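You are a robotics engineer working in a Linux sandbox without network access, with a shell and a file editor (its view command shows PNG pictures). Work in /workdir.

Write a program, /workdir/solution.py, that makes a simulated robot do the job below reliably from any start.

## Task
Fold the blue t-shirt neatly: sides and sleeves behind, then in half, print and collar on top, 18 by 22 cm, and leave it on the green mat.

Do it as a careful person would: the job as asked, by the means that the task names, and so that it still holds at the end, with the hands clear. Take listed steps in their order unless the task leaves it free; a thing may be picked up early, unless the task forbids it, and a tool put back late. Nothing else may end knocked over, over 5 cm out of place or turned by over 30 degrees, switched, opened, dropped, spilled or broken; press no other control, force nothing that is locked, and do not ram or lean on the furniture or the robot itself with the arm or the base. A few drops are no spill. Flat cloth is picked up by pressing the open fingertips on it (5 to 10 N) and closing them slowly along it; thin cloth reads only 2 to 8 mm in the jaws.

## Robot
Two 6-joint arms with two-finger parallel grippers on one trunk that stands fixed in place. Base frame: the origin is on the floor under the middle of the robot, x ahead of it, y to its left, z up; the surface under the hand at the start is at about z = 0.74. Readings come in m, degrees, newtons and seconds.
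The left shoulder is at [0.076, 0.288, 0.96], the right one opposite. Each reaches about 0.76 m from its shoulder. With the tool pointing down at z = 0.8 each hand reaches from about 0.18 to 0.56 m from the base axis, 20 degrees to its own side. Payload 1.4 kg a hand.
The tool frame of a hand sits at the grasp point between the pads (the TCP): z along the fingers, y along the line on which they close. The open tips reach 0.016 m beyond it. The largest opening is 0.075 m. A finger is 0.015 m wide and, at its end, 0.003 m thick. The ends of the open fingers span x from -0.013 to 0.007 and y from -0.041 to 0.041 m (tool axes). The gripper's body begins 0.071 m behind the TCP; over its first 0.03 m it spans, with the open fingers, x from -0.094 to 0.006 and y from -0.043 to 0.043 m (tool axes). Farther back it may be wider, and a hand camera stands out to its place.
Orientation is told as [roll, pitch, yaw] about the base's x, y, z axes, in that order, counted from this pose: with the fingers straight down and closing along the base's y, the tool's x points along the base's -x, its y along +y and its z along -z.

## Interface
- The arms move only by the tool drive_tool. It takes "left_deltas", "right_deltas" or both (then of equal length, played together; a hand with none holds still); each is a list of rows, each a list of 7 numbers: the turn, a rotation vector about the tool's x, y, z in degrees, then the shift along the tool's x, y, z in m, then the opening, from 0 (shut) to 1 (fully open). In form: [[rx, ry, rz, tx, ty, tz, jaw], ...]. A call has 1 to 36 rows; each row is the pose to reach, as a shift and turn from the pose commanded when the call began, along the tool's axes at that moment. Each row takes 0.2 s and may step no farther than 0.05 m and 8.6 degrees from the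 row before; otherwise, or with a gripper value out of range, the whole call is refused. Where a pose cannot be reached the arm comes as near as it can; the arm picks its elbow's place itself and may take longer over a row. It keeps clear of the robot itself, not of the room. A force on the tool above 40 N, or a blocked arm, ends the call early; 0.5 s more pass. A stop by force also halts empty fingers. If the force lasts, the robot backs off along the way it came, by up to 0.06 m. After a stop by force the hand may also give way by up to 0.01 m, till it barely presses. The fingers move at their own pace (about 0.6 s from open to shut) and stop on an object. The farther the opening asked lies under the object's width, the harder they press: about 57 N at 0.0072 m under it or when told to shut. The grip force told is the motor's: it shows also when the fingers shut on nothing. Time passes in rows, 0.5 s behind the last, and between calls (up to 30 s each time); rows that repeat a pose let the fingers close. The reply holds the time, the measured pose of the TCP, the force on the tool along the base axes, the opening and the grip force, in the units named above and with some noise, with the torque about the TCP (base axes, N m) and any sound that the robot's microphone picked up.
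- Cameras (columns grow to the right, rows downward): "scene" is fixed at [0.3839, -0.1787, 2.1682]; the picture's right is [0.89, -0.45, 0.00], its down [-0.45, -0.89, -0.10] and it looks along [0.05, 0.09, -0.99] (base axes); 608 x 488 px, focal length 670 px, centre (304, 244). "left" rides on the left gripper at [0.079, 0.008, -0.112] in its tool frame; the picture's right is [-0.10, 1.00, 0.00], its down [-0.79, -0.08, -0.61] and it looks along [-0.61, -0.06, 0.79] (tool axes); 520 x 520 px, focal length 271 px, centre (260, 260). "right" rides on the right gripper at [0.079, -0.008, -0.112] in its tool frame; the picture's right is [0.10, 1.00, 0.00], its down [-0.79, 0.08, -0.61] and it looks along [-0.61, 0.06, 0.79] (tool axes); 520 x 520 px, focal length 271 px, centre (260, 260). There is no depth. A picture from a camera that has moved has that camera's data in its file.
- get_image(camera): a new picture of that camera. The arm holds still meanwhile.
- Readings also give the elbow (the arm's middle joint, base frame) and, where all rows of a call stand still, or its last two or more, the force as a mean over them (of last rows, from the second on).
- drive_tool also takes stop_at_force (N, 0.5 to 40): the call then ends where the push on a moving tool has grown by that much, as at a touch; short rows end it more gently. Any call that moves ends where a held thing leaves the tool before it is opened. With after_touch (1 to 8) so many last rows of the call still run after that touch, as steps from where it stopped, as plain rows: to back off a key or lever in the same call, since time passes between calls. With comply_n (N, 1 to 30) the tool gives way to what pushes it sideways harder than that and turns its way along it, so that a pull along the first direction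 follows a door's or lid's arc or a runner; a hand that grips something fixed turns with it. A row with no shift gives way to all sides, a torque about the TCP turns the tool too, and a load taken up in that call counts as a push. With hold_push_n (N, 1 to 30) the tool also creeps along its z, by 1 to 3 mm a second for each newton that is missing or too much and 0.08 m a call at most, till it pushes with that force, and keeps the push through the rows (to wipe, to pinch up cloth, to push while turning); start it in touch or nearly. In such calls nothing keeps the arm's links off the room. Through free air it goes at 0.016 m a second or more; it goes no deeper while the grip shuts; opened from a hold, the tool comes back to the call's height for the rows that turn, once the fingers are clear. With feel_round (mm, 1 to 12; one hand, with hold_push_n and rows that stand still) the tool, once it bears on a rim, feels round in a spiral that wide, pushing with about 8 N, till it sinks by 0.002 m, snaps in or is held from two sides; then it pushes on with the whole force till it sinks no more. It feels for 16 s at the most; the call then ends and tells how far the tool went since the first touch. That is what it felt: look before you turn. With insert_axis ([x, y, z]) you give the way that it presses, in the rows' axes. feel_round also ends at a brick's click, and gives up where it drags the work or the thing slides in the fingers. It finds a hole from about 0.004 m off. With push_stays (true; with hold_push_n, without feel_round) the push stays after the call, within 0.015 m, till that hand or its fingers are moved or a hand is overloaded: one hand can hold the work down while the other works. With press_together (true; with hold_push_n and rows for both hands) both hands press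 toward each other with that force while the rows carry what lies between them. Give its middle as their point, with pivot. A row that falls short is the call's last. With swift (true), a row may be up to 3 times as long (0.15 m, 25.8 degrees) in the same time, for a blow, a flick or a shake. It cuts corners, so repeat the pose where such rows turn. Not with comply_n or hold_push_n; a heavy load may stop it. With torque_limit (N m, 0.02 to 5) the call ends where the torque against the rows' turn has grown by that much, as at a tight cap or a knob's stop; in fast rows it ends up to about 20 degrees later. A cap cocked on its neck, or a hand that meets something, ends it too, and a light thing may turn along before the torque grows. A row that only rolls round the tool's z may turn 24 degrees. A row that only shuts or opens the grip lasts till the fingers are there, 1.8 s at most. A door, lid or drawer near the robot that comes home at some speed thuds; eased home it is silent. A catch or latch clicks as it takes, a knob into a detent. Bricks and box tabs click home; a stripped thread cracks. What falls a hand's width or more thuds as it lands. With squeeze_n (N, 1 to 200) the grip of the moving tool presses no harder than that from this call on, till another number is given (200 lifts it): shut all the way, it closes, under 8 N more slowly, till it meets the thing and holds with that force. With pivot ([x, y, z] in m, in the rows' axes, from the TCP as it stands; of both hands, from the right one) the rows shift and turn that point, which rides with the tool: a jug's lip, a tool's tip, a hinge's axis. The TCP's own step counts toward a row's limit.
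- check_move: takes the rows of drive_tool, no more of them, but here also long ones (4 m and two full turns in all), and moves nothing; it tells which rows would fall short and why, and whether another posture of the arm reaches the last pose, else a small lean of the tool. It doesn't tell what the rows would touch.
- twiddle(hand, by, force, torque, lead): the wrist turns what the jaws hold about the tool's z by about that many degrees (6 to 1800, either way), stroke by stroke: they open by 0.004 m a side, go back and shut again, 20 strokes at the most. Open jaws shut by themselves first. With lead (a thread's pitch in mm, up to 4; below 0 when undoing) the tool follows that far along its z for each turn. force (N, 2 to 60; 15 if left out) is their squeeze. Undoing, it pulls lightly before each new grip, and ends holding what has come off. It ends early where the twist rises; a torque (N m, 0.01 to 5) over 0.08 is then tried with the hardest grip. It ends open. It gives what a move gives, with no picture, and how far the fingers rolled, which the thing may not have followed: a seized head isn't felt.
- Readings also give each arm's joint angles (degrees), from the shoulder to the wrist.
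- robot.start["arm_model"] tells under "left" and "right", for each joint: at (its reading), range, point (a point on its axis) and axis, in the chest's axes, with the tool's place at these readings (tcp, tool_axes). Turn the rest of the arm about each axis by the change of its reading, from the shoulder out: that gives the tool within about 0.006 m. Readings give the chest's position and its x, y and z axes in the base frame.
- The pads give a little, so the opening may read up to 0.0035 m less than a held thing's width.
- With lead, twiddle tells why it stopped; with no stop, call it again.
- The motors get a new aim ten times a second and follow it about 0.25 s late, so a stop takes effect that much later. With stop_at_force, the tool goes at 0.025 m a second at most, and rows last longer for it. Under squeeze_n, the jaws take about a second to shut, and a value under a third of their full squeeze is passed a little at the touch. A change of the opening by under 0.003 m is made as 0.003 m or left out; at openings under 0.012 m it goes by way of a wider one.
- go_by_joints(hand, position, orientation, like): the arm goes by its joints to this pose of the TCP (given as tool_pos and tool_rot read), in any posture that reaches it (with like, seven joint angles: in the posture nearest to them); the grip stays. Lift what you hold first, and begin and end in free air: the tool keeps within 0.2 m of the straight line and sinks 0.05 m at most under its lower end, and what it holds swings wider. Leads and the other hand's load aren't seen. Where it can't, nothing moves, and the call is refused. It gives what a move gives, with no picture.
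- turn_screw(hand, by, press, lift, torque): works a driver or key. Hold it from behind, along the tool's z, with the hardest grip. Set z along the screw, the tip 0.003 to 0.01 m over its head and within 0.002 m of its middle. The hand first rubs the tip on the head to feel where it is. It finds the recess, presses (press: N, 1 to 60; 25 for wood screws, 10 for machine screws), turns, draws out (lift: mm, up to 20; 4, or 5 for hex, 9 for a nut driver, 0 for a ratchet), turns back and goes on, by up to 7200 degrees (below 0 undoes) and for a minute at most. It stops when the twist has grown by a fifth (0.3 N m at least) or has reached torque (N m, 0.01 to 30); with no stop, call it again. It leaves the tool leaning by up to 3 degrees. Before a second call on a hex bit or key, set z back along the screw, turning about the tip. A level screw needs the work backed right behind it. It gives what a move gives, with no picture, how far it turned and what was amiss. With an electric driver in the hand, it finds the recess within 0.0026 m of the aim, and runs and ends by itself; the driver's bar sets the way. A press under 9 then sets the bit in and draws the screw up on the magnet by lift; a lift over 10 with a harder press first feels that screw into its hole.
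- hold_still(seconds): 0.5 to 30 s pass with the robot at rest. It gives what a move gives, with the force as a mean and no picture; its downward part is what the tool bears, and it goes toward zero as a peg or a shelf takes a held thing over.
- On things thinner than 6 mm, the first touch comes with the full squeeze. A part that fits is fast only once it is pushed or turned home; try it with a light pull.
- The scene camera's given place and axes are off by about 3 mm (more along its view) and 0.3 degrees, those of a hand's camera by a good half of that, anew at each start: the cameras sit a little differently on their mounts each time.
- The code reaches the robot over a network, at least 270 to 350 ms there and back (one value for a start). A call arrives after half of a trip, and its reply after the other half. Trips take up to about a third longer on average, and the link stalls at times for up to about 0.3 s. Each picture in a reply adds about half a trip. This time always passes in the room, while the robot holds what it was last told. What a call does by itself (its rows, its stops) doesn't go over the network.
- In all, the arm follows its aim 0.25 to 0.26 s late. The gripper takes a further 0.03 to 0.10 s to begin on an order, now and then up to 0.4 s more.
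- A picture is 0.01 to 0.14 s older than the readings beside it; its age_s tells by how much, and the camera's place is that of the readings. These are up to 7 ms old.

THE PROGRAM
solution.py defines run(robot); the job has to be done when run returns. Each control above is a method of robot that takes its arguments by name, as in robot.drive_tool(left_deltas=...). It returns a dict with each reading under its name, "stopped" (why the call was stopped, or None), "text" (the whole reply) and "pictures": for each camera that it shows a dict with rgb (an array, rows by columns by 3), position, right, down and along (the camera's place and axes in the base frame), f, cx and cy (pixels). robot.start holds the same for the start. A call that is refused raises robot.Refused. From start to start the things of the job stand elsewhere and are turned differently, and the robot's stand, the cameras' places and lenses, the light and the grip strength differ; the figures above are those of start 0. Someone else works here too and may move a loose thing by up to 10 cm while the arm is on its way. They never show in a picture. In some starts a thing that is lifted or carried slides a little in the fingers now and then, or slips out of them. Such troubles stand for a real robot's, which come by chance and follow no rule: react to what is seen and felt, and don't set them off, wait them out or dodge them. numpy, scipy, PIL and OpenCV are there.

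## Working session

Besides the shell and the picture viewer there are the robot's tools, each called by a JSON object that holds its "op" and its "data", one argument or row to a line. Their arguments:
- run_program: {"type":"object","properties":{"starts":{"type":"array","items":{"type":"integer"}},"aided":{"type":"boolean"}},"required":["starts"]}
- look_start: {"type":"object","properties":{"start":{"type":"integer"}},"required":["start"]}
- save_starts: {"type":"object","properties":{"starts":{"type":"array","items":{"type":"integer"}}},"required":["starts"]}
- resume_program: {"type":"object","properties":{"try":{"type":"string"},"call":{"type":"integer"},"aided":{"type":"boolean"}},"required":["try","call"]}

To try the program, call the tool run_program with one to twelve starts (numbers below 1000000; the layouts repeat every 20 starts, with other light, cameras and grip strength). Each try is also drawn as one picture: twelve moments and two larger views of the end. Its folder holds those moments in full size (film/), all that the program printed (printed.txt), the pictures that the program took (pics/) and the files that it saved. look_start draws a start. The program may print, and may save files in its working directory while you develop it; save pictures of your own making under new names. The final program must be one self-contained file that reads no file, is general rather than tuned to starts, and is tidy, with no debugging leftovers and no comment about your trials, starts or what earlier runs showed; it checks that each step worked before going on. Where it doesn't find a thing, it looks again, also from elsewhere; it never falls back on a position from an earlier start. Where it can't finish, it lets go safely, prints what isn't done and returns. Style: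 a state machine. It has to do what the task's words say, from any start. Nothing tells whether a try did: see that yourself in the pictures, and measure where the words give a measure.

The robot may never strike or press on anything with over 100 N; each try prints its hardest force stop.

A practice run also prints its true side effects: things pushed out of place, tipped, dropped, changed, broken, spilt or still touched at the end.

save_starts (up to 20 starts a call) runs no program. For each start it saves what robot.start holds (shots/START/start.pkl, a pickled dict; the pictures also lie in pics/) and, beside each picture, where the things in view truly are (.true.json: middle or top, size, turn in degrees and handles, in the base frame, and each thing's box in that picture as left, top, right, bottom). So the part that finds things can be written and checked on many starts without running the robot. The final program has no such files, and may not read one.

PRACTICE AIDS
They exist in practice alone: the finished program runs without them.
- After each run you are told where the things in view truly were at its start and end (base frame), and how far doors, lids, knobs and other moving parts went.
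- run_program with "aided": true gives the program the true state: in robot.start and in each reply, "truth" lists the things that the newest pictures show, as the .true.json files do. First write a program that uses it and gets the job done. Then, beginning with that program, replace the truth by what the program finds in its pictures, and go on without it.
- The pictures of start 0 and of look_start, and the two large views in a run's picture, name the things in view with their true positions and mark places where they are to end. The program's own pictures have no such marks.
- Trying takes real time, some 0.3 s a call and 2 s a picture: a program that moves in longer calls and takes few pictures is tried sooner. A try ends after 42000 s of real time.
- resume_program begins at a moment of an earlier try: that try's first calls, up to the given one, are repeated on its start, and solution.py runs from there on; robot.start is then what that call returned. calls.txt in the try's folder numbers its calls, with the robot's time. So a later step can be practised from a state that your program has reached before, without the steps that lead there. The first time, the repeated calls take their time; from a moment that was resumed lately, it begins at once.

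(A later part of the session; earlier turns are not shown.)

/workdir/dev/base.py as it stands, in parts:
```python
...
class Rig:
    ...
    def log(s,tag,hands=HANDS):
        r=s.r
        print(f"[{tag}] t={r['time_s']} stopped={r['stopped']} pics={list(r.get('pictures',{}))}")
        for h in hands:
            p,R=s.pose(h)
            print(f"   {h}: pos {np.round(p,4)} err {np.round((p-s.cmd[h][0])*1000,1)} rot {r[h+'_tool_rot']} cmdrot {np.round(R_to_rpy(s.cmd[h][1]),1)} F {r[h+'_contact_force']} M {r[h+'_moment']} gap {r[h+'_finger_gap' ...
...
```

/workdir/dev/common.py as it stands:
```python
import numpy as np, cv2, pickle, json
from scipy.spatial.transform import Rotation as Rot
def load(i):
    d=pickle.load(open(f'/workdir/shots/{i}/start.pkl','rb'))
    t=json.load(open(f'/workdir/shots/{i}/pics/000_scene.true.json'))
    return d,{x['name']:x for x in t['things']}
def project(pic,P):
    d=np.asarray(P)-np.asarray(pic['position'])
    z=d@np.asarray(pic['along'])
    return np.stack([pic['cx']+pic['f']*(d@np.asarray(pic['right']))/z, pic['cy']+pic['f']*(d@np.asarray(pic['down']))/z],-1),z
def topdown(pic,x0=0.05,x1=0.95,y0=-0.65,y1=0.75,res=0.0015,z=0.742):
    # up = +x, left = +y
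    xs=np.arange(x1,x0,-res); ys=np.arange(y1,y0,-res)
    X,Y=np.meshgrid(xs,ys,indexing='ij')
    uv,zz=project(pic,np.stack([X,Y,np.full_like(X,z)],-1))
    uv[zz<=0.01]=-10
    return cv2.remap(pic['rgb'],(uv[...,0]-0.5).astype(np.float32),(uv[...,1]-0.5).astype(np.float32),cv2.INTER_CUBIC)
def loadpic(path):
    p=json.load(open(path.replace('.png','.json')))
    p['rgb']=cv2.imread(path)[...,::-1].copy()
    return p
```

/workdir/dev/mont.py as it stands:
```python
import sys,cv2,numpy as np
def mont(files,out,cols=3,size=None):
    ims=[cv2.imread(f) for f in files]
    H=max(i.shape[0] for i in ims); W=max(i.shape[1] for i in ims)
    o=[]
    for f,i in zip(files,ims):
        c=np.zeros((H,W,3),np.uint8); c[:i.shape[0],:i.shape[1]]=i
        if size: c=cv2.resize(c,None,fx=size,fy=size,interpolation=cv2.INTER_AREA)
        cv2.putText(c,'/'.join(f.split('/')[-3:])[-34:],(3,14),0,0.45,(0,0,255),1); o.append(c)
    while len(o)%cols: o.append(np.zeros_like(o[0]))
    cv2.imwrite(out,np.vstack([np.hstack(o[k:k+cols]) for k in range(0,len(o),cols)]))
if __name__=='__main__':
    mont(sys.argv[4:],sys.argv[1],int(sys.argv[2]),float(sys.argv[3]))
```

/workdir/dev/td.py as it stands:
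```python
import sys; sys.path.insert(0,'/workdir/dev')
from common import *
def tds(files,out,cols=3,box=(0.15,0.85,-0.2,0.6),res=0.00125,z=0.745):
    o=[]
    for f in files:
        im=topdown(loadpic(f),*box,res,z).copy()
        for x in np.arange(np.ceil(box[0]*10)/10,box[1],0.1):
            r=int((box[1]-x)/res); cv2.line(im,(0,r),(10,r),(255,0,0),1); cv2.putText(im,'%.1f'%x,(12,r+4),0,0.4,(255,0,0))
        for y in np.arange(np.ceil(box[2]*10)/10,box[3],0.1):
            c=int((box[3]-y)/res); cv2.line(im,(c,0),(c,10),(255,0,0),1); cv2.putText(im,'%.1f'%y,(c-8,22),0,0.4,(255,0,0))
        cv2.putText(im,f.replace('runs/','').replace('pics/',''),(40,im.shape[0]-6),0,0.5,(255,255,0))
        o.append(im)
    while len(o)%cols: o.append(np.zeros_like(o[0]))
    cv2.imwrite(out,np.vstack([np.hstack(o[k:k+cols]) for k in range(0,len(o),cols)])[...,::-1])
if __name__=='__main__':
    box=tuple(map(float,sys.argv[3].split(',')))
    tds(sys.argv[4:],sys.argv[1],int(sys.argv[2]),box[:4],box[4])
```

View /workdir/pics/m.png

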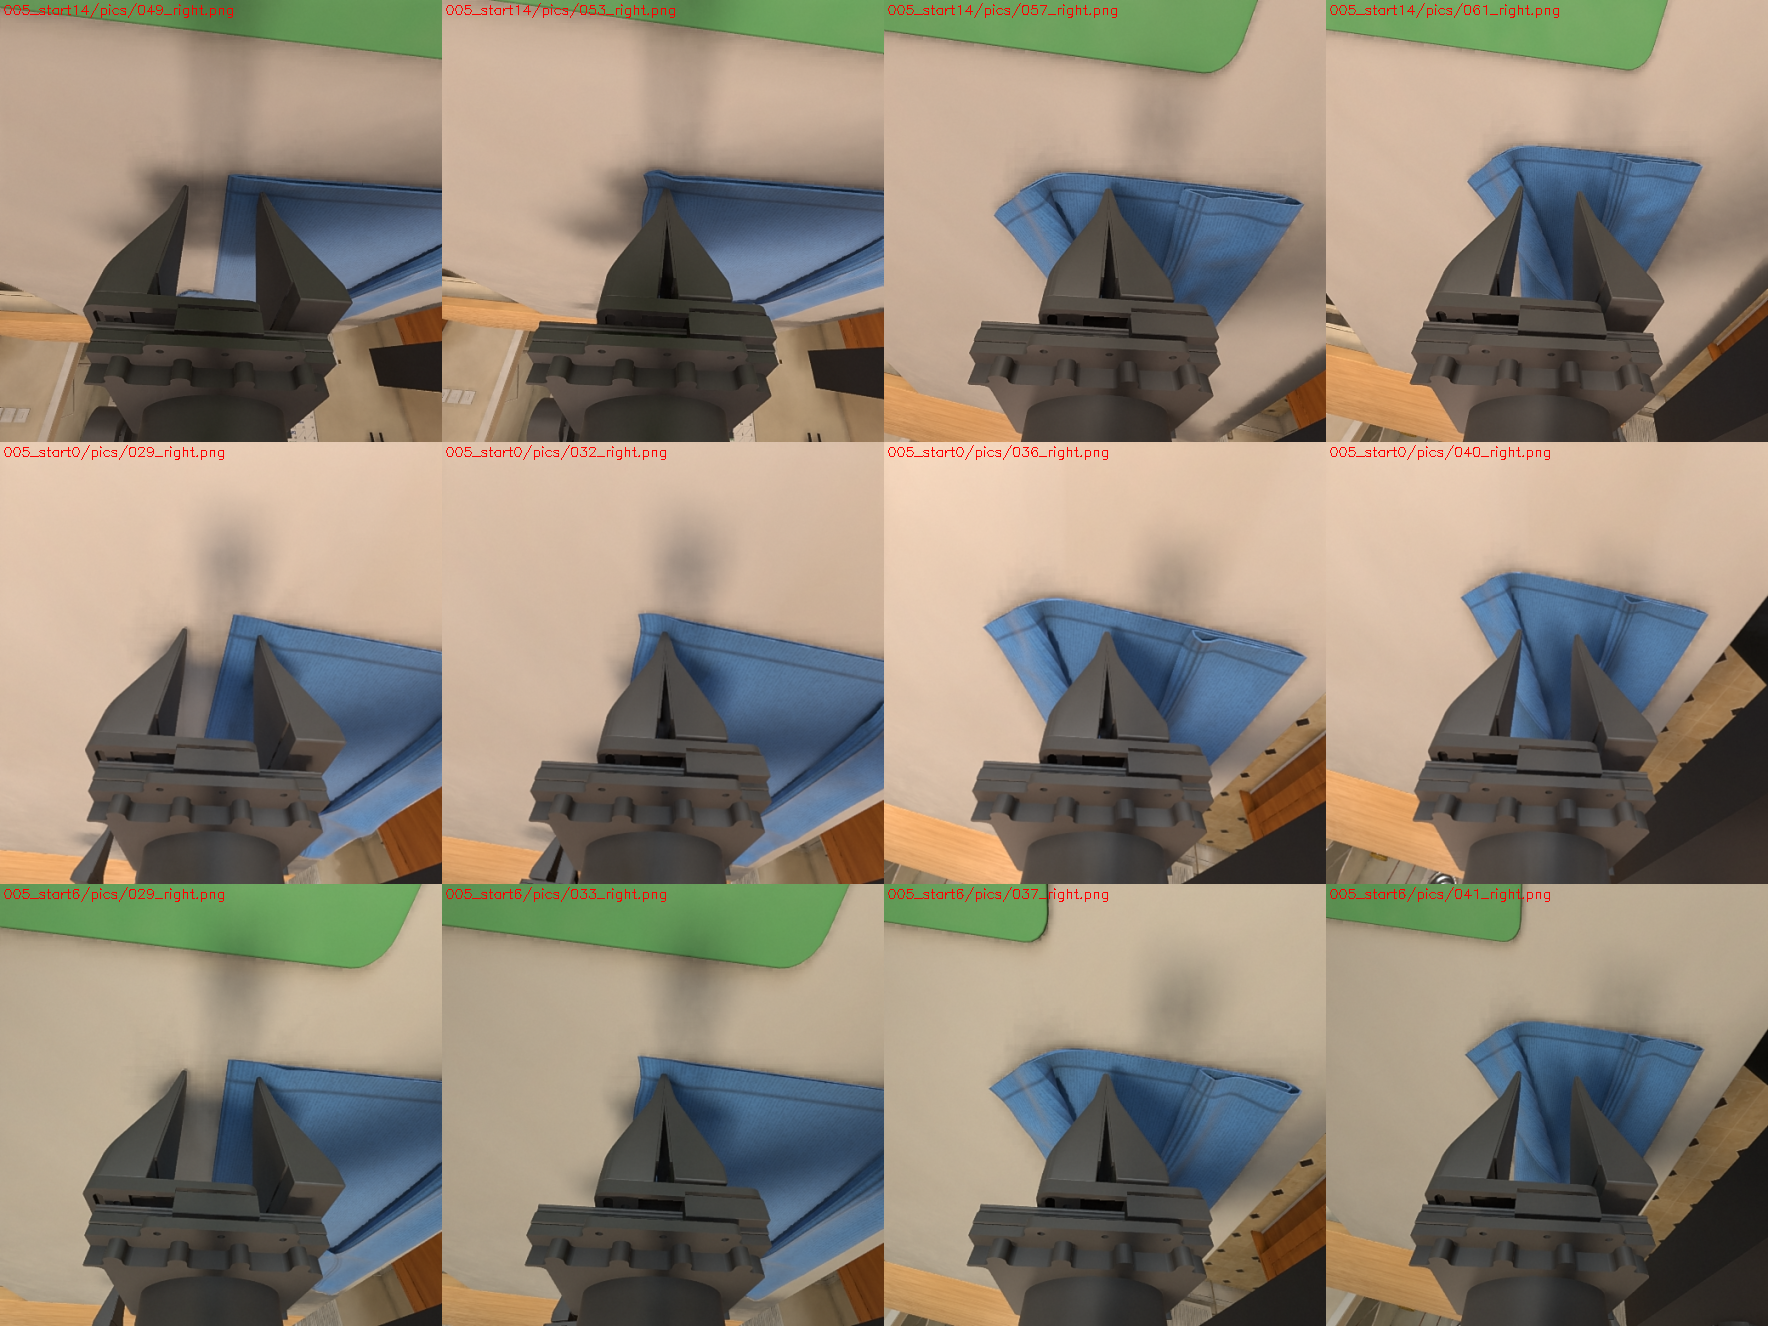

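```bash
cd /workdir && python3 dev/td.py pics/m.png 3 0.18,0.52,-0.05,0.29,0.0007 runs/005_start14/pics/085_scene.png runs/005_start0/pics/064_scene.png runs/005_start6/pics/066_scene.png; python3 dev/mont.py pics/m2.png 6 0.55 $(for s in 14 0; do ls runs/005_start$s/pics/*_left.png | tail -6; done); python3 - <<'EOF'
import cv2,numpy as np
a=cv2.imread('pics/m.png'); b=cv2.imread('pics/m2.png')
W=max(a.shape[1],b.shape[1])
pad=lambda i: np.pad(i,((0,0),(0,W-i.shape[1]),(0,0)))
cv2.imwrite('pics/m.png',np.vstack([pad(a),pad(b)]))
EOF
```

```text
(no output)
```

View /workdir/pics/m.png

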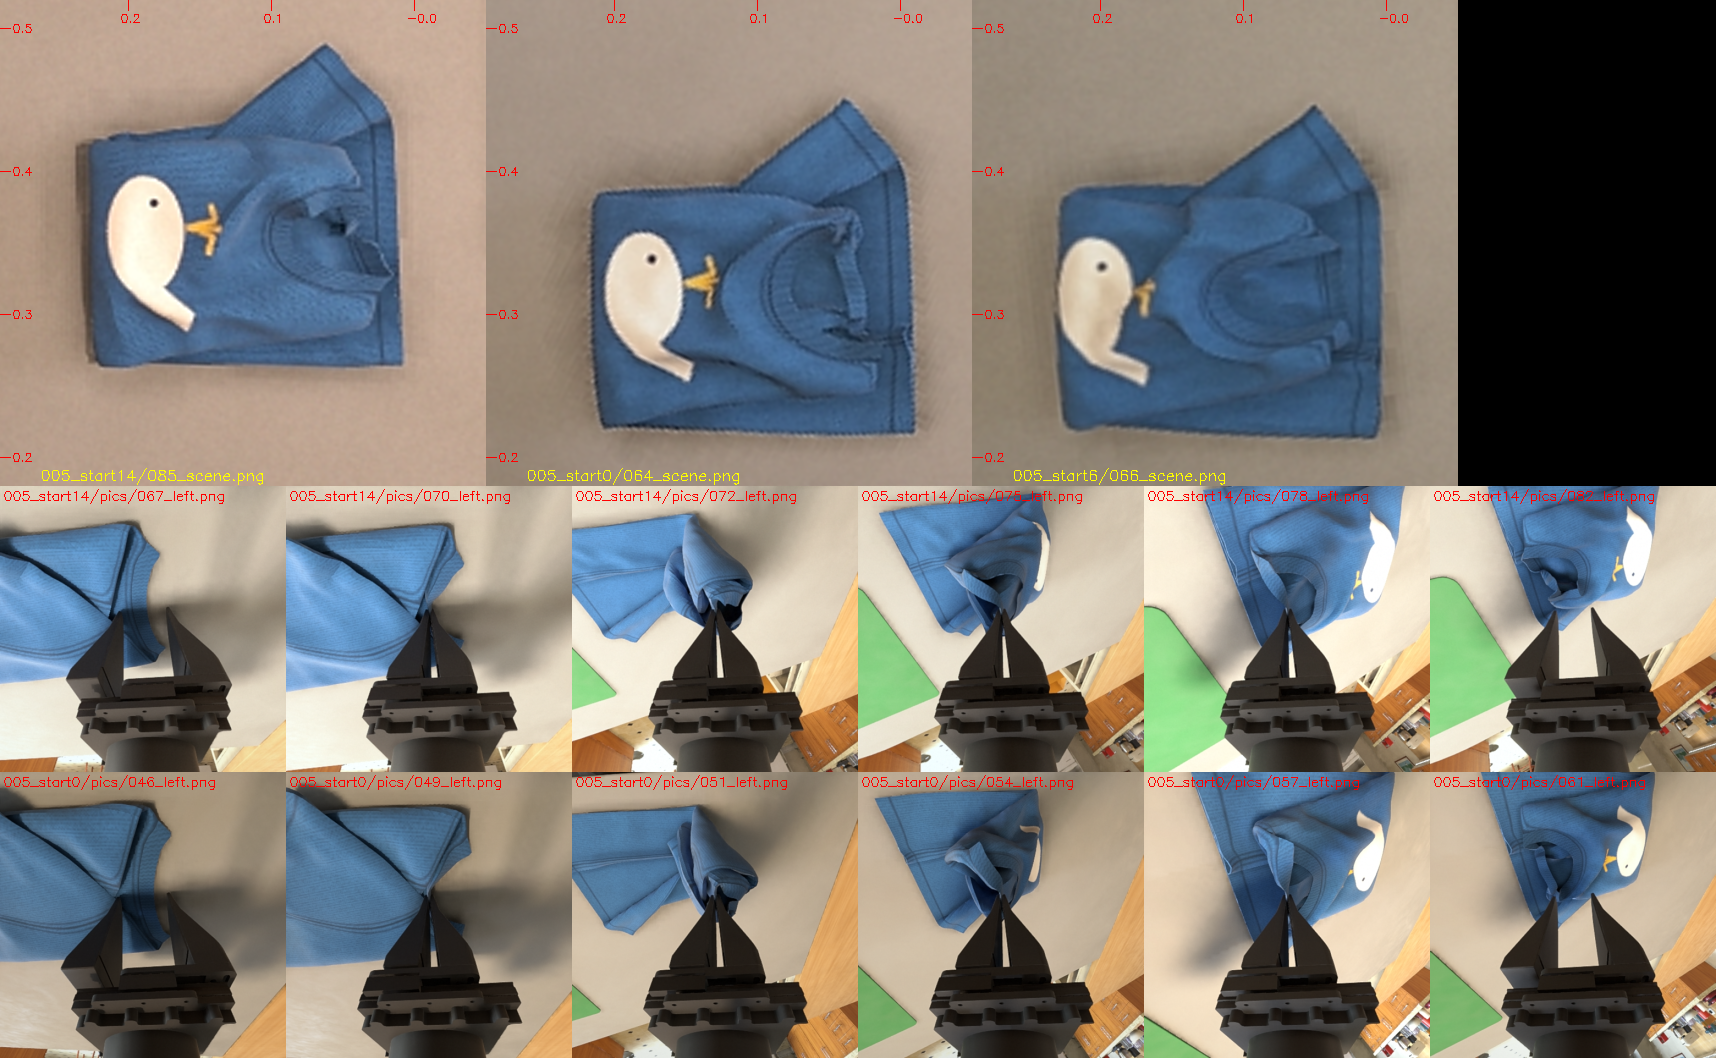

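```bash
cd /workdir && python3 - <<'EOF'
import sys; sys.path.insert(0,'dev')
from common import *
rows=[]
H=np.zeros((300,300))
for i in range(20):
    d,t=load(i); line=f'{i:2d}'
    for c in ('scene','left','right'):
        f=cv2.GaussianBlur(d['pictures'][c]['rgb'].astype(np.float32),(0,0),0.8)
        l=np.log(f+8); b=l[...,2]-l[...,0]; g=l[...,1]-(l[...,0]+l[...,2])/2
        bl=(b>0.4); gr=(g>0.3)&(b<0.3)
        tab=(np.abs(b+0.1)<0.25)&(np.abs(g)<0.06)&(f.mean(-1)>110)
        q=lambda a,m: np.percentile(a[m],[2,50,98]).round(2) if m.sum()>200 else None
        line+=f' | {c[0]} b{q(b,bl)} g{q(g,gr)} tb{q(b,tab)}'
        H+=np.histogram2d(g.ravel(),b.ravel(),300,[[-0.5,1.0],[-1.5,1.5]])[0]
    if i%2==0: print(line)
im=(np.log1p(H)/np.log1p(H.max())*255).astype(np.uint8)
cv2.imwrite('pics/m.png',cv2.resize(im[::-1],(750,750)))
EOF
```

```text
 0 | s b[0.51 0.68 0.7 ] g[0.37 0.43 0.45] tb[-0.24 -0.19  0.  ] | l b[0.46 0.63 0.79] g[0.37 0.44 0.47] tb[-0.23 -0.2  -0.12] | r b[0.42 0.54 0.6 ] g[0.35 0.43 0.46] tb[-0.28 -0.24 -0.13]
 2 | s b[0.54 0.69 0.72] g[0.37 0.46 0.49] tb[-0.33 -0.2   0.  ] | l b[0.56 0.74 0.85] g[0.38 0.45 0.47] tb[-0.16 -0.12 -0.06] | r b[0.44 0.57 0.63] g[0.37 0.45 0.48] tb[-0.25 -0.23 -0.19]
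 4 | s b[0.59 0.66 0.68] g[0.37 0.46 0.48] tb[-0.29 -0.23 -0.07] | l b[0.48 0.64 0.68] g[0.37 0.44 0.47] tb[-0.25 -0.21 -0.18] | r b[0.44 0.59 0.65] g[0.36 0.45 0.48] tb[-0.31 -0.21 -0.19]
 6 | s b[0.54 0.7  0.72] g[0.4  0.46 0.48] tb[-0.33 -0.19  0.02] | l b[0.47 0.62 0.71] g[0.35 0.43 0.46] tb[-0.28 -0.22 -0.11] | r b[0.44 0.58 0.65] g[0.37 0.48 0.5 ] tb[-0.24 -0.22 -0.19]
 8 | s b[0.53 0.71 0.73] g[0.38 0.44 0.47] tb[-0.32 -0.18  0.01] | l b[0.49 0.65 0.74] g[0.37 0.44 0.47] tb[-0.24 -0.2  -0.05] | r b[0.44 0.57 0.63] g[0.36 0.45 0.48] tb[-0.25 -0.2  -0.16]
10 | s b[0.56 0.72 0.76] g[0.39 0.46 0.48] tb[-0.29 -0.15  0.  ] | l b[0.49 0.65 0.76] g[0.38 0.45 0.48] tb[-0.22 -0.2  -0.06] | r b[0.43 0.56 0.64] g[0.36 0.47 0.5 ] tb[-0.28 -0.23 -0.21]
12 | s b[0.63 0.72 0.75] g[0.38 0.43 0.45] tb[-0.19 -0.15  0.06] | l b[0.45 0.59 0.68] g[0.31 0.35 0.42] tb[-0.25 -0.19  0.  ] | r b[0.41 0.49 0.55] g[0.35 0.42 0.44] tb[-0.32 -0.3  -0.28]
14 | s b[0.5  0.63 0.65] g[0.36 0.42 0.45] tb[-0.29 -0.26 -0.  ] | l b[0.56 0.72 0.76] g[0.37 0.44 0.46] tb[-0.26 -0.15 -0.07] | r b[0.42 0.57 0.64] g[0.36 0.44 0.46] tb[-0.27 -0.25 -0.23]
16 | s b[0.5  0.65 0.68] g[0.39 0.46 0.49] tb[-0.26 -0.22  0.  ] | l b[0.53 0.69 0.74] g[0.39 0.47 0.49] tb[-0.24 -0.18 -0.13] | r b[0.47 0.62 0.69] g[0.36 0.46 0.48] tb[-0.22 -0.19 -0.18]
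18 | s b[0.57 0.69 0.75] g[0.4  0.45 0.48] tb[-0.24 -0.22 -0.01] | l b[0.48 0.63 0.7 ] g[0.36 0.42 0.44] tb[-0.32 -0.24 -0.09] | r b[0.46 0.63 0.7 ] g[0.36 0.45 0.48] tb[-0.24 -0.21 -0.18]
```

View /workdir/pics/m.png

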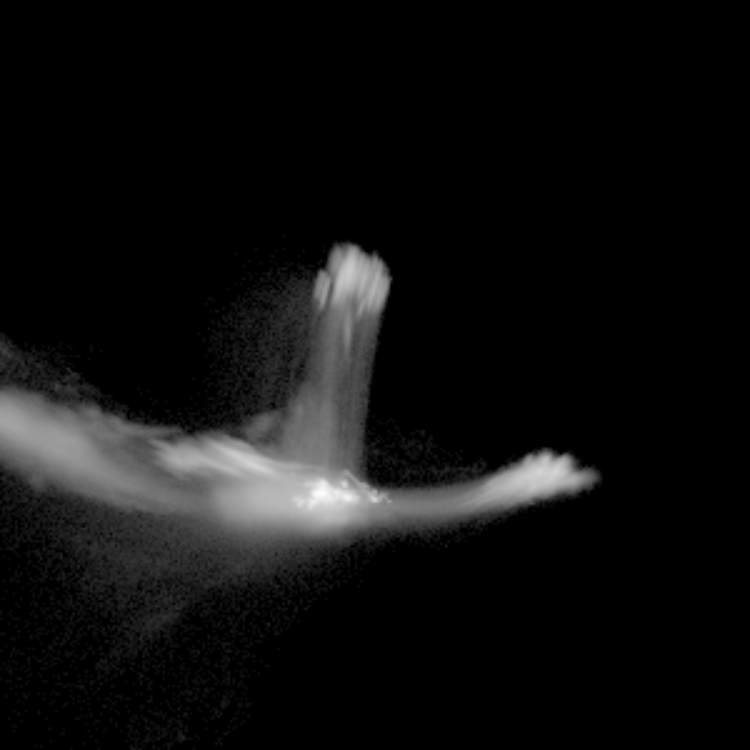

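```bash
cd /workdir && ls && ls dev runs && cat dev/base.py
```

```text
dev
pics
runs
shots
solution.py
start0
dev:
base.py
common.py
e1.py
e2.py
e3.py
e4.py
fake.py
kin.py
mont.py
td.py

runs:
002_start19
003_start0
003_start1
003_start3
003_start6
004_start14
005_start0
005_start1
005_start14
005_start17
005_start3
005_start6
import time, pickle
import numpy as np
import cv2
from scipy.spatial.transform import Rotation as Rot
DOWN=np.diag([-1.0,1.0,-1.0])
HANDS=('left','right')
def rpy_to_R(rpy): return Rot.from_euler('xyz',rpy,degrees=True).as_matrix()@DOWN
def R_to_rpy(R): return Rot.from_matrix(R@DOWN).as_euler('xyz',degrees=True)
def slerp(R0,R1,t): return R0@Rot.from_rotvec(t*Rot.from_matrix(R0.T@R1).as_rotvec()).as_matrix()
class Rig:
    def __init__(s,robot):
        s.robot=robot; s.r=robot.start; s.cmd={}; s.jaw={}
        for h in HANDS:
            s.cmd[h]=s.pose(h); s.jaw[h]=min(1.0,s.r[h+'_finger_gap']/0.0749)
        s.n=0
    def pose(s,h): return np.array(s.r[h+'_tool_pos']),rpy_to_R(s.r[h+'_tool_rot'])
    def sync(s,h): s.cmd[h]=s.pose(h)
    def log(s,tag,hands=HANDS):
        r=s.r
        print(f"[{tag}] t={r['time_s']} stopped={r['stopped']} pics={list(r.get('pictures',{}))}")
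        for h in hands:
            p,R=s.pose(h)
            print(f"   {h}: pos {np.round(p,4)} err {np.round((p-s.cmd[h][0])*1000,1)} rot {r[h+'_tool_rot']} cmdrot {np.round(R_to_rpy(s.cmd[h][1]),1)} F {r[h+'_contact_force']} M {r[h+'_moment']} gap {r[h+'_finger_gap']} gf {r[h+'_gripper_force']} q {r[h+'_joint angles']}")
    def play(s,paths,tag='',verbose=False,**kw):
        n=len(next(iter(paths.values())))
        for k in range(0,n,36):
            args={}
            for h,path in paths.items():
                p0,R0=s.cmd[h]
                args[h+'_deltas']=[[*map(float,Rot.from_matrix(R0.T@R).as_rotvec(degrees=True)),*map(float,R0.T@(p-p0)),float(j)] for p,R,j in path[k:k+36]]
            s.r=s.robot.drive_tool(**args,**kw)
            for h,path in paths.items():
                p,R,j=path[k:k+36][-1]; s.cmd[h]=(p,R); s.jaw[h]=j
            s.log(tag,list(paths))
            if verbose: print(s.r['text'])
            if s.r['stopped']: break
        return s.r
    def go(s,goals,step=0.035,turn=7.0,hold=0,nmin=1,**kw):
        n=nmin
        for h,(p,R,j) in goals.items():
            p0,R0=s.cmd[h]
            n=max(n,int(np.ceil(np.linalg.norm(np.array(p)-p0)/step)),int(np.ceil(np.degrees(Rot.from_matrix(R0.T@R).magnitude())/turn)))
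        paths={}
        for h,(p,R,j) in goals.items():
            p0,R0=s.cmd[h]; p=np.array(p,float); j0=s.jaw[h]
            paths[h]=[(p0+(p-p0)*t,slerp(R0,R,t),j0+(j-j0)*t) for t in list(np.arange(1,n+1)/n)+[1.0]*hold]
        return s.play(paths,**kw)
def truth(r,name='blue t-shirt'):
    t=r.get('truth')
    if isinstance(t,dict): t=t.get('things',t)
    for x in t or []:
        if x['name']==name: return x
def frame(sh):
    oc=np.array(sh['own_corners'])[:,:2]
    o=(oc[0]+oc[1])/2; v=np.array(sh['neck'][:2])-o; v/=np.linalg.norm(v); u=np.array([v[1],-v[0]])
    return o,u,v
def pics(robot,*cams):
    for c in cams:
        r=robot.get_image(camera=c)
    t=truth(r)
    if t: print('   TRUTH',t['own_corners'],t['neck'],t['top_z'],t['lies_open'])
    return r
def tilt(d,deg):
    """rotation that leans the fingers toward horizontal direction d"""
    ax=np.array([d[1],-d[0],0.0],float); return Rot.from_rotvec(ax/np.linalg.norm(ax)*np.radians(deg)).as_matrix()
PARK={'left':([0.17,0.50,1.0],rpy_to_R([0,0,45]),1),'right':([0.17,-0.50,1.0],rpy_to_R([0,0,-45]),1)}
class Arm:
    """Closed-form joint angles for a tool pose."""
    def __init__(s,model,chest):
        pt=np.array(model['point'])+chest; ax=np.array(model['axis'],float)
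        s.at=np.array(model['at']); s.range=np.array(model['range'])
        R=np.array(model['tool_axes']).T
        wrist=pt[6]+ax[6]*((pt[5]-pt[6])@ax[6])
        s.base=pt[0][:2]; s.offset=R.T@(wrist-np.array(model['tcp'])-chest)
        s.sign1=ax[0][2]; s.sign6=np.sign(ax[6]@R[:,2])
        s.az0=np.arctan2(*(wrist[:2]-s.base)[::-1]); out=np.array([np.cos(s.az0),np.sin(s.az0)])
        P=np.array([[(p[:2]-s.base)@out,p[2]] for p in (pt[1],pt[3],pt[4],wrist)])
        s.shoulder=P[0]; d=np.diff(P,axis=0); s.L=np.hypot(*d.T)
        s.a0=np.arctan2(d[:,1],d[:,0])
        s.pitch0,s.side0,s.roll0=s._hand(s.az0,R)
    def _hand(s,az,R):
        out=np.array([np.cos(az),np.sin(az),0]); side=np.array([-out[1],out[0],0]); z=R[:,2]
        pitch=np.arctan2(z[2],z@out); a5=-np.sin(pitch)*out+np.cos(pitch)*np.array([0,0,1.0])
        return pitch,np.arcsin(z@side),np.arctan2(R[:,1]@a5,-R[:,0]@a5)
    def joints(s,p,R):
        w=p+R@s.offset; d=w[:2]-s.base; az=np.arctan2(d[1],d[0])
        pitch,side,roll=s._hand(az,R); a3=s.a0[2]+pitch-s.pitch0
        e=np.array([np.hypot(*d),w[2]])-s.L[2]*np.array([np.cos(a3),np.sin(a3)])-s.shoulder
        c=(e@e-s.L[0]**2-s.L[1]**2)/(2*s.L[0]*s.L[1])
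        if abs(c)>1: return None
        b=np.arccos(c); a1=np.arctan2(e[1],e[0])+np.arctan2(s.L[1]*np.sin(b),s.L[0]+s.L[1]*np.cos(b))
        da=np.array([a1,a1-b,a3])-s.a0
        dq=[s.sign1*(az-s.az0),-da[0],0,da[0]-da[1],da[1]-da[2],0,s.sign6*(roll-s.roll0)]
        q=s.at+np.degrees(dq); q[6]=(q[6]+180)%360-180
        return q
    def ok(s,p,R,elbow=28):
        q=s.joints(p,R)
        return q is not None and q[3]>elbow and q[4]<84 and abs(q[6])<114
    def lean(s,p,R,d=None,most=50,elbow=28):
        p=np.array(p,float)
        if d is None: d=p[:2]-s.base
        for a in np.arange(0,most,1.0):
            Q=tilt(d,a)@R
            if s.ok(p,Q,elbow): return Q
        print('UNREACHABLE',p,R_to_rpy(R)); return Q
    def lean_grasp(s,p,R):
        d=R[:2,0]*np.sign(R[:2,0]@(np.array(p[:2])-s.base))
        return s.lean(p,R,d,40)
def arms(robot): return {h:Arm(robot.start['arm_model'][h],np.array(robot.start['chest position'])) for h in HANDS}
def resample(paths,step=0.03,turn=7.0):
    """paths: hand -> list of (p,R,jaw) starting with the present pose"""
    n=len(next(iter(paths.values()))); out={h:[] for h in paths}
    for k in range(1,n):
        m=1
        for h,P in paths.items():
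            m=max(m,int(np.ceil(np.linalg.norm(P[k][0]-P[k-1][0])/step)),int(np.ceil(np.degrees(Rot.from_matrix(P[k-1][1].T@P[k][1]).magnitude())/turn)))
        for h,P in paths.items():
            for t in np.arange(1,m+1)/m:
                out[h].append((P[k-1][0]+t*(P[k][0]-P[k-1][0]),slerp(P[k-1][1],P[k][1],t),P[k-1][2]+t*(P[k][2]-P[k-1][2])))
    return out
def follow(g,paths,step=0.03,turn=7.0,**kw):
    r=g.play(resample({h:[(*g.cmd[h],g.jaw[h])]+[(np.array(p,float),R,j) for p,R,j in P] for h,P in paths.items()},step,turn),**kw)
    for l in r['text'].split('\n'):
        if 'reach' in l: print('   !!',l)
    return r
TPL=np.array([[0.1665,0],[-0.1665,0],[-0.252,0.3465],[0.252,0.3465],[0,0.4345]])
class Frame:
    def __init__(s,o,ang): s.o=np.array(o,float); s.ang=ang; s.u=np.array([np.cos(ang),np.sin(ang)]); s.v=np.array([-s.u[1],s.u[0]]); s.yaw=np.degrees(ang)
    def __call__(s,a,b,z=None):
        p=s.o+a*s.u+b*s.v
        return p if z is None else np.r_[p,z]
    def local(s,p): d=np.array(p[:2])-s.o; return np.array([d@s.u,d@s.v])
def tframe(r,idx):
    sh=truth(r); P=np.array(sh['own_corners']+[sh['neck']])[idx,:2]; T=TPL[idx]
    a=T-T.mean(0); b=P-P.mean(0); ang=np.arctan2((a[:,0]*b[:,1]-a[:,1]*b[:,0]).sum(),(a*b).sum())
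    f=Frame([0,0],ang); f.o=P.mean(0)-f(*T.mean(0)); print('   FRAME',f.o.round(4),round(f.yaw,1)); return f
ZT=0.757
def pen(A,p): return 0.004+0.06*np.sum((np.array(p[:2])-A.base)**2)
def travel(g,A,goals,zs=0.87):
    """to points above the goals, lifting first"""
    paths={}
    for h,(p,R,j) in goals.items():
        p0,R0=g.cmd[h]; up=np.r_[p0[:2],max(p0[2],0.84)]
        top=np.r_[p[:2],0.82]
        paths[h]=[(up,A[h].lean(up,R0),g.jaw[h]),(top,A[h].lean(top,R),j),(p,R,j),(p,R,j)]
    follow(g,paths,step=0.045,turn=8.3,tag='travel')
def grasp(robot,g,A,spec,G=0.045,look=True):
    """spec: hand -> (edge point, outward normal, yaw, depth)"""
    P={};R={}
    for h,(e,n,yaw,depth) in spec.items():
        P[h]=e-n*depth+n*G/2
        R[h]=A[h].lean_grasp(np.r_[P[h],0.77],rpy_to_R([0,0,yaw]))
    travel(g,A,{h:(np.r_[P[h],0.782],R[h],G/0.075) for h in spec})
    for h in spec:
        e=g.pose(h)[0]-g.cmd[h][0]; P[h]=P[h]-e[:2]
    Z={h:0.741+0.016*abs(R[h][2,2])+0.008*np.hypot(R[h][0,2],R[h][1,2])-pen(A[h],P[h]) for h in spec}
    g.go({h:(np.r_[P[h],Z[h]],R[h],G/0.075) for h in spec},tag='press',step=0.012,hold=1)
    if look: pics(robot,*spec)
    g.go({h:(np.r_[P[h]-spec[h][1]*(G/2),Z[h]],R[h],0) for h in spec},tag='close',nmin=6,hold=1)
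    return pics(robot,*spec)
def release(robot,g,A,hands):
    g.go({h:(g.cmd[h][0],g.cmd[h][1],0.45) for h in hands},tag='open')
    follow(g,{h:[(g.cmd[h][0]+[0,0,0.07],A[h].lean(g.cmd[h][0]+[0,0,0.07],g.cmd[h][1]),0.45)] for h in hands},tag='up',step=0.03)
    return pics(robot,*hands)
def park(robot,g,A):
    follow(g,{h:[(np.r_[0.3,0.35*s,0.95],rpy_to_R([0,0,45*s]),g.jaw[h]),([0.17,0.50*s,1.0],rpy_to_R([0,0,45*s]),0.6)] for h,s in zip(HANDS,(1,-1))},step=0.048,turn=8.4,tag='park')
    return pics(robot,'scene')
def slide(robot,g,A,pts,yaw,ends,z0=0.0):
    R={h:A[h].lean_grasp(np.r_[max(pts[h],ends[h],key=lambda p:np.linalg.norm(p-A[h].base)),0.77],rpy_to_R([0,0,yaw])) for h in pts}
    travel(g,A,{h:(np.r_[pts[h],0.785+z0],R[h],0.7) for h in pts})
    Z=lambda h,p: z0+0.741+0.016*abs(R[h][2,2])+0.008*np.hypot(R[h][0,2],R[h][1,2])-pen(A[h],p)
    g.go({h:(np.r_[pts[h],Z(h,pts[h])],R[h],0.7) for h in pts},tag='press',step=0.012,hold=1)
    pics(robot,*pts)
    follow(g,{h:[(np.r_[ends[h],Z(h,ends[h])],R[h],0.7)] for h in pts},step=0.012,tag='slide')
    pics(robot,*pts)
    follow(g,{h:[(np.r_[ends[h],0.82],A[h].lean(np.r_[ends[h],0.82],R[h]),0.7)] for h in pts},step=0.02,tag='up')
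    return pics(robot,'scene')
def side_spec(f,s):
    return {'left':(f(s*0.253,0.334),s*f.u,f.yaw+90,0.026),'right':(f(s*0.1665,0.018),s*f.u,f.yaw+90,0.024)}
def arc(g,A,f,s,hands=HANDS,t0=0.0,F=0.09,zend=0.03,lean=0):
    paths={}
    for h in hands:
        e,b={'left':(0.253,0.334),'right':(0.1665,0.018)}[h]
        L=e-0.018-F  # cloth between the fold line and the fingertips
        xe=np.sqrt(max((L-0.008)**2-zend**2,1e-4))
        paths[h]=[]
        for t in np.arange(1,13)/12:
            if t<t0: continue
            th=np.pi*t
            x=L*np.cos(th) if t<0.5 else xe*np.cos(th)
            z=0.85*L*np.sin(th); z=z if t<0.5 else zend+(0.85*L-zend)*np.sin(th)
            p=f(s*(F+x),b,ZT+0.004+z)
            R=tilt(s*f.u,lean*t)@rpy_to_R([0,0,f.yaw+90])
            paths[h].append((p,A[h].lean(p,R),0))
    return paths
```

```bash
cd /workdir && cat dev/e4.py && cat dev/common.py && cat dev/fake.py && cat dev/td.py && cat dev/mont.py
```

```text
def run(robot):
    g=Rig(robot); A=arms(robot)
    key=round(truth(robot.start)['centre'][0]*1000)
    var={435:'ab',409:'ac',490:'b',503:'c',493:'d',479:'d'}[key]; print('VARIANT',var)
    f=tframe(robot.start,[0,1,2,3,4])
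    if 'a' in var:
        pts={'left':f(0.09,0.34),'right':f(0.05,0.05)}
        r=slide(robot,g,A,pts,f.yaw,{'left':pts['left']+[0.065,-0.02],'right':pts['right']+[0.04,-0.02]})
        f=tframe(r,[0,1,2,3,4])
    r=grasp(robot,g,A,side_spec(f,-1))
    f=tframe(r,[0,3,4])
    goal=Frame([0.335,np.clip(f.o[1],-0.1,0.0)],np.radians(3))
    if 'd' in var:
        H=0.16
        P={'left':goal(-0.10,0.334,ZT+H+0.085),'right':goal(-0.10,0.018,ZT+H)}
        R=rpy_to_R([0,0,goal.yaw+90])
        paths={h:[(g.cmd[h][0]*[1,1,0]+[0,0,0.77],g.cmd[h][1],0),(P[h],R,0)] for h in HANDS}
        follow(g,paths,step=0.015,tag='liftdrag')
        r=pics(robot,'left','right','scene'); f=tframe(r,[0,3])
        follow(g,arc(g,A,f,-1,t0=0.5),step=0.015,tag='over')
    else:
        follow(g,arc(g,A,f,-1),tag='over',step=0.025)
    pics(robot,'left','right')
    release(robot,g,A,HANDS)
    r=park(robot,g,A); f=tframe(r,[0,3,4])
    if 'b' in var:
        r=slide(robot,g,A,{'left':f(-0.05,0.36),'right':f(-0.05,0.05)},f.yaw,{'left':goal(-0.05,0.36),'right':goal(-0.05,0.05)},z0=0.002)
        r=park(robot,g,A); f=tframe(r,[0,3,4])
    if 'c' in var:
        grasp(robot,g,A,{'left':(f(-0.09,0.38),-f.u,f.yaw+90,0.024),'right':(f(-0.09,0.04),-f.u,f.yaw+90,0.024)})
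        R=rpy_to_R([0,0,goal.yaw+90])
        follow(g,{h:[(g.cmd[h][0]*[1,1,0]+[0,0,0.766],g.cmd[h][1],0),(goal(-0.08,b,0.766),R,0)] for h,b in (('left',0.38),('right',0.04))},step=0.015,tag='drag')
        pics(robot,'left','right')
        release(robot,g,A,HANDS)
        r=park(robot,g,A); f=tframe(r,[0,3,4])
    r=grasp(robot,g,A,side_spec(f,1))
    f2=tframe(r,[0,3,4]); 
    follow(g,arc(g,A,f,1,lean=10),tag='over',step=0.025)
    pics(robot,'left','right')
    release(robot,g,A,HANDS)
    r=park(robot,g,A)
    n=np.array(truth(r)['neck'][:2]); f.o=f.o+n-f(0,0.4345)
    r=grasp(robot,g,A,{'left':(f(0,0.4345),f.v,f.yaw,0.026)})
    L=0.2; path=[]
    for t in np.arange(1,17)/16:
        th=np.pi*t; z=0.9*L*np.sin(th); z=z if t<0.5 else 0.04+(0.9*L-0.04)*np.sin(th)
        p=f(0,0.218+L*np.cos(th)*(1 if t<0.5 else 0.92),ZT+0.004+z)
        path.append((p,A['left'].lean(p,tilt(f.v,30*t)@rpy_to_R([0,0,f.yaw])),0))
    follow(g,{'left':path[:8]},tag='half',step=0.03); pics(robot,'left','scene')
    follow(g,{'left':path[8:12]},tag='half',step=0.03); pics(robot,'left','scene')
    follow(g,{'left':path[12:]},tag='half',step=0.03); pics(robot,'left','scene')
    release(robot,g,A,['left'])
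    park(robot,g,A)
import numpy as np, cv2, pickle, json
from scipy.spatial.transform import Rotation as Rot
def load(i):
    d=pickle.load(open(f'/workdir/shots/{i}/start.pkl','rb'))
    t=json.load(open(f'/workdir/shots/{i}/pics/000_scene.true.json'))
    return d,{x['name']:x for x in t['things']}
def project(pic,P):
    d=np.asarray(P)-np.asarray(pic['position'])
    z=d@np.asarray(pic['along'])
    return np.stack([pic['cx']+pic['f']*(d@np.asarray(pic['right']))/z, pic['cy']+pic['f']*(d@np.asarray(pic['down']))/z],-1),z
def topdown(pic,x0=0.05,x1=0.95,y0=-0.65,y1=0.75,res=0.0015,z=0.742):
    # up = +x, left = +y
    xs=np.arange(x1,x0,-res); ys=np.arange(y1,y0,-res)
    X,Y=np.meshgrid(xs,ys,indexing='ij')
    uv,zz=project(pic,np.stack([X,Y,np.full_like(X,z)],-1))
    uv[zz<=0.01]=-10
    return cv2.remap(pic['rgb'],(uv[...,0]-0.5).astype(np.float32),(uv[...,1]-0.5).astype(np.float32),cv2.INTER_CUBIC)
def loadpic(path):
    p=json.load(open(path.replace('.png','.json')))
    p['rgb']=cv2.imread(path)[...,::-1].copy()
    return p
import sys,pickle,json,numpy as np
sys.path.insert(0,'/workdir/dev')
from common import load
from scipy.spatial.transform import Rotation as Rot
class Fake:
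    """kinematic stand-in that checks the row limits"""
    class Refused(Exception): pass
    def __init__(s,i):
        d,t=load(i); d['truth']=list(t.values()); s.start=d; s.r=dict(d); s.t=0
        s.D=np.diag([-1.,1,-1])
        s.c={h:(np.array(d[h+'_tool_pos']),Rot.from_euler('xyz',d[h+'_tool_rot'],degrees=True).as_matrix()@s.D) for h in ('left','right')}
    def get_image(s,camera): s.t+=0.45; return dict(s.r)
    def drive_tool(s,**kw):
        s.r=dict(s.r)
        for h in ('left','right'):
            rows=kw.get(h+'_deltas')
            if rows is None: continue
            a=np.vstack([np.zeros(7),rows]); assert len(rows)<=36
            assert np.linalg.norm(np.diff(a[:,3:6],axis=0),axis=1).max()<=0.05
            rr=Rot.from_rotvec(a[:,:3],degrees=True); assert np.degrees((rr[:-1].inv()*rr[1:]).magnitude()).max()<=8.6
            p,R=s.c[h]; s.c[h]=(p+R@a[-1,3:6],R@rr[-1].as_matrix())
            s.r[h+'_tool_pos']=s.c[h][0].tolist(); s.r[h+'_tool_rot']=Rot.from_matrix(s.c[h][1]@s.D).as_euler('xyz',degrees=True).round(1).tolist()
        s.t+=0.2*len(rows)+0.85; s.r['time_s']=round(s.t,1)
        return s.r
if __name__=='__main__':
    ns={}; exec(open('/workdir/solution.py').read(),ns)
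    for i in sys.argv[1:]:
        print('=====',i); f=Fake(int(i)); ns['run'](f); print('T',f.t)
import sys; sys.path.insert(0,'/workdir/dev')
from common import *
def tds(files,out,cols=3,box=(0.15,0.85,-0.2,0.6),res=0.00125,z=0.745):
    o=[]
    for f in files:
        im=topdown(loadpic(f),*box,res,z).copy()
        for x in np.arange(np.ceil(box[0]*10)/10,box[1],0.1):
            r=int((box[1]-x)/res); cv2.line(im,(0,r),(10,r),(255,0,0),1); cv2.putText(im,'%.1f'%x,(12,r+4),0,0.4,(255,0,0))
        for y in np.arange(np.ceil(box[2]*10)/10,box[3],0.1):
            c=int((box[3]-y)/res); cv2.line(im,(c,0),(c,10),(255,0,0),1); cv2.putText(im,'%.1f'%y,(c-8,22),0,0.4,(255,0,0))
        cv2.putText(im,f.replace('runs/','').replace('pics/',''),(40,im.shape[0]-6),0,0.5,(255,255,0))
        o.append(im)
    while len(o)%cols: o.append(np.zeros_like(o[0]))
    cv2.imwrite(out,np.vstack([np.hstack(o[k:k+cols]) for k in range(0,len(o),cols)])[...,::-1])
if __name__=='__main__':
    box=tuple(map(float,sys.argv[3].split(',')))
    tds(sys.argv[4:],sys.argv[1],int(sys.argv[2]),box[:4],box[4])
import sys,cv2,numpy as np
def mont(files,out,cols=3,size=None):
    ims=[cv2.imread(f) for f in files]
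    H=max(i.shape[0] for i in ims); W=max(i.shape[1] for i in ims)
    o=[]
    for f,i in zip(files,ims):
        c=np.zeros((H,W,3),np.uint8); c[:i.shape[0],:i.shape[1]]=i
        if size: c=cv2.resize(c,None,fx=size,fy=size,interpolation=cv2.INTER_AREA)
        cv2.putText(c,'/'.join(f.split('/')[-3:])[-34:],(3,14),0,0.45,(0,0,255),1); o.append(c)
    while len(o)%cols: o.append(np.zeros_like(o[0]))
    cv2.imwrite(out,np.vstack([np.hstack(o[k:k+cols]) for k in range(0,len(o),cols)]))
if __name__=='__main__':
    mont(sys.argv[4:],sys.argv[1],int(sys.argv[2]),float(sys.argv[3]))
```

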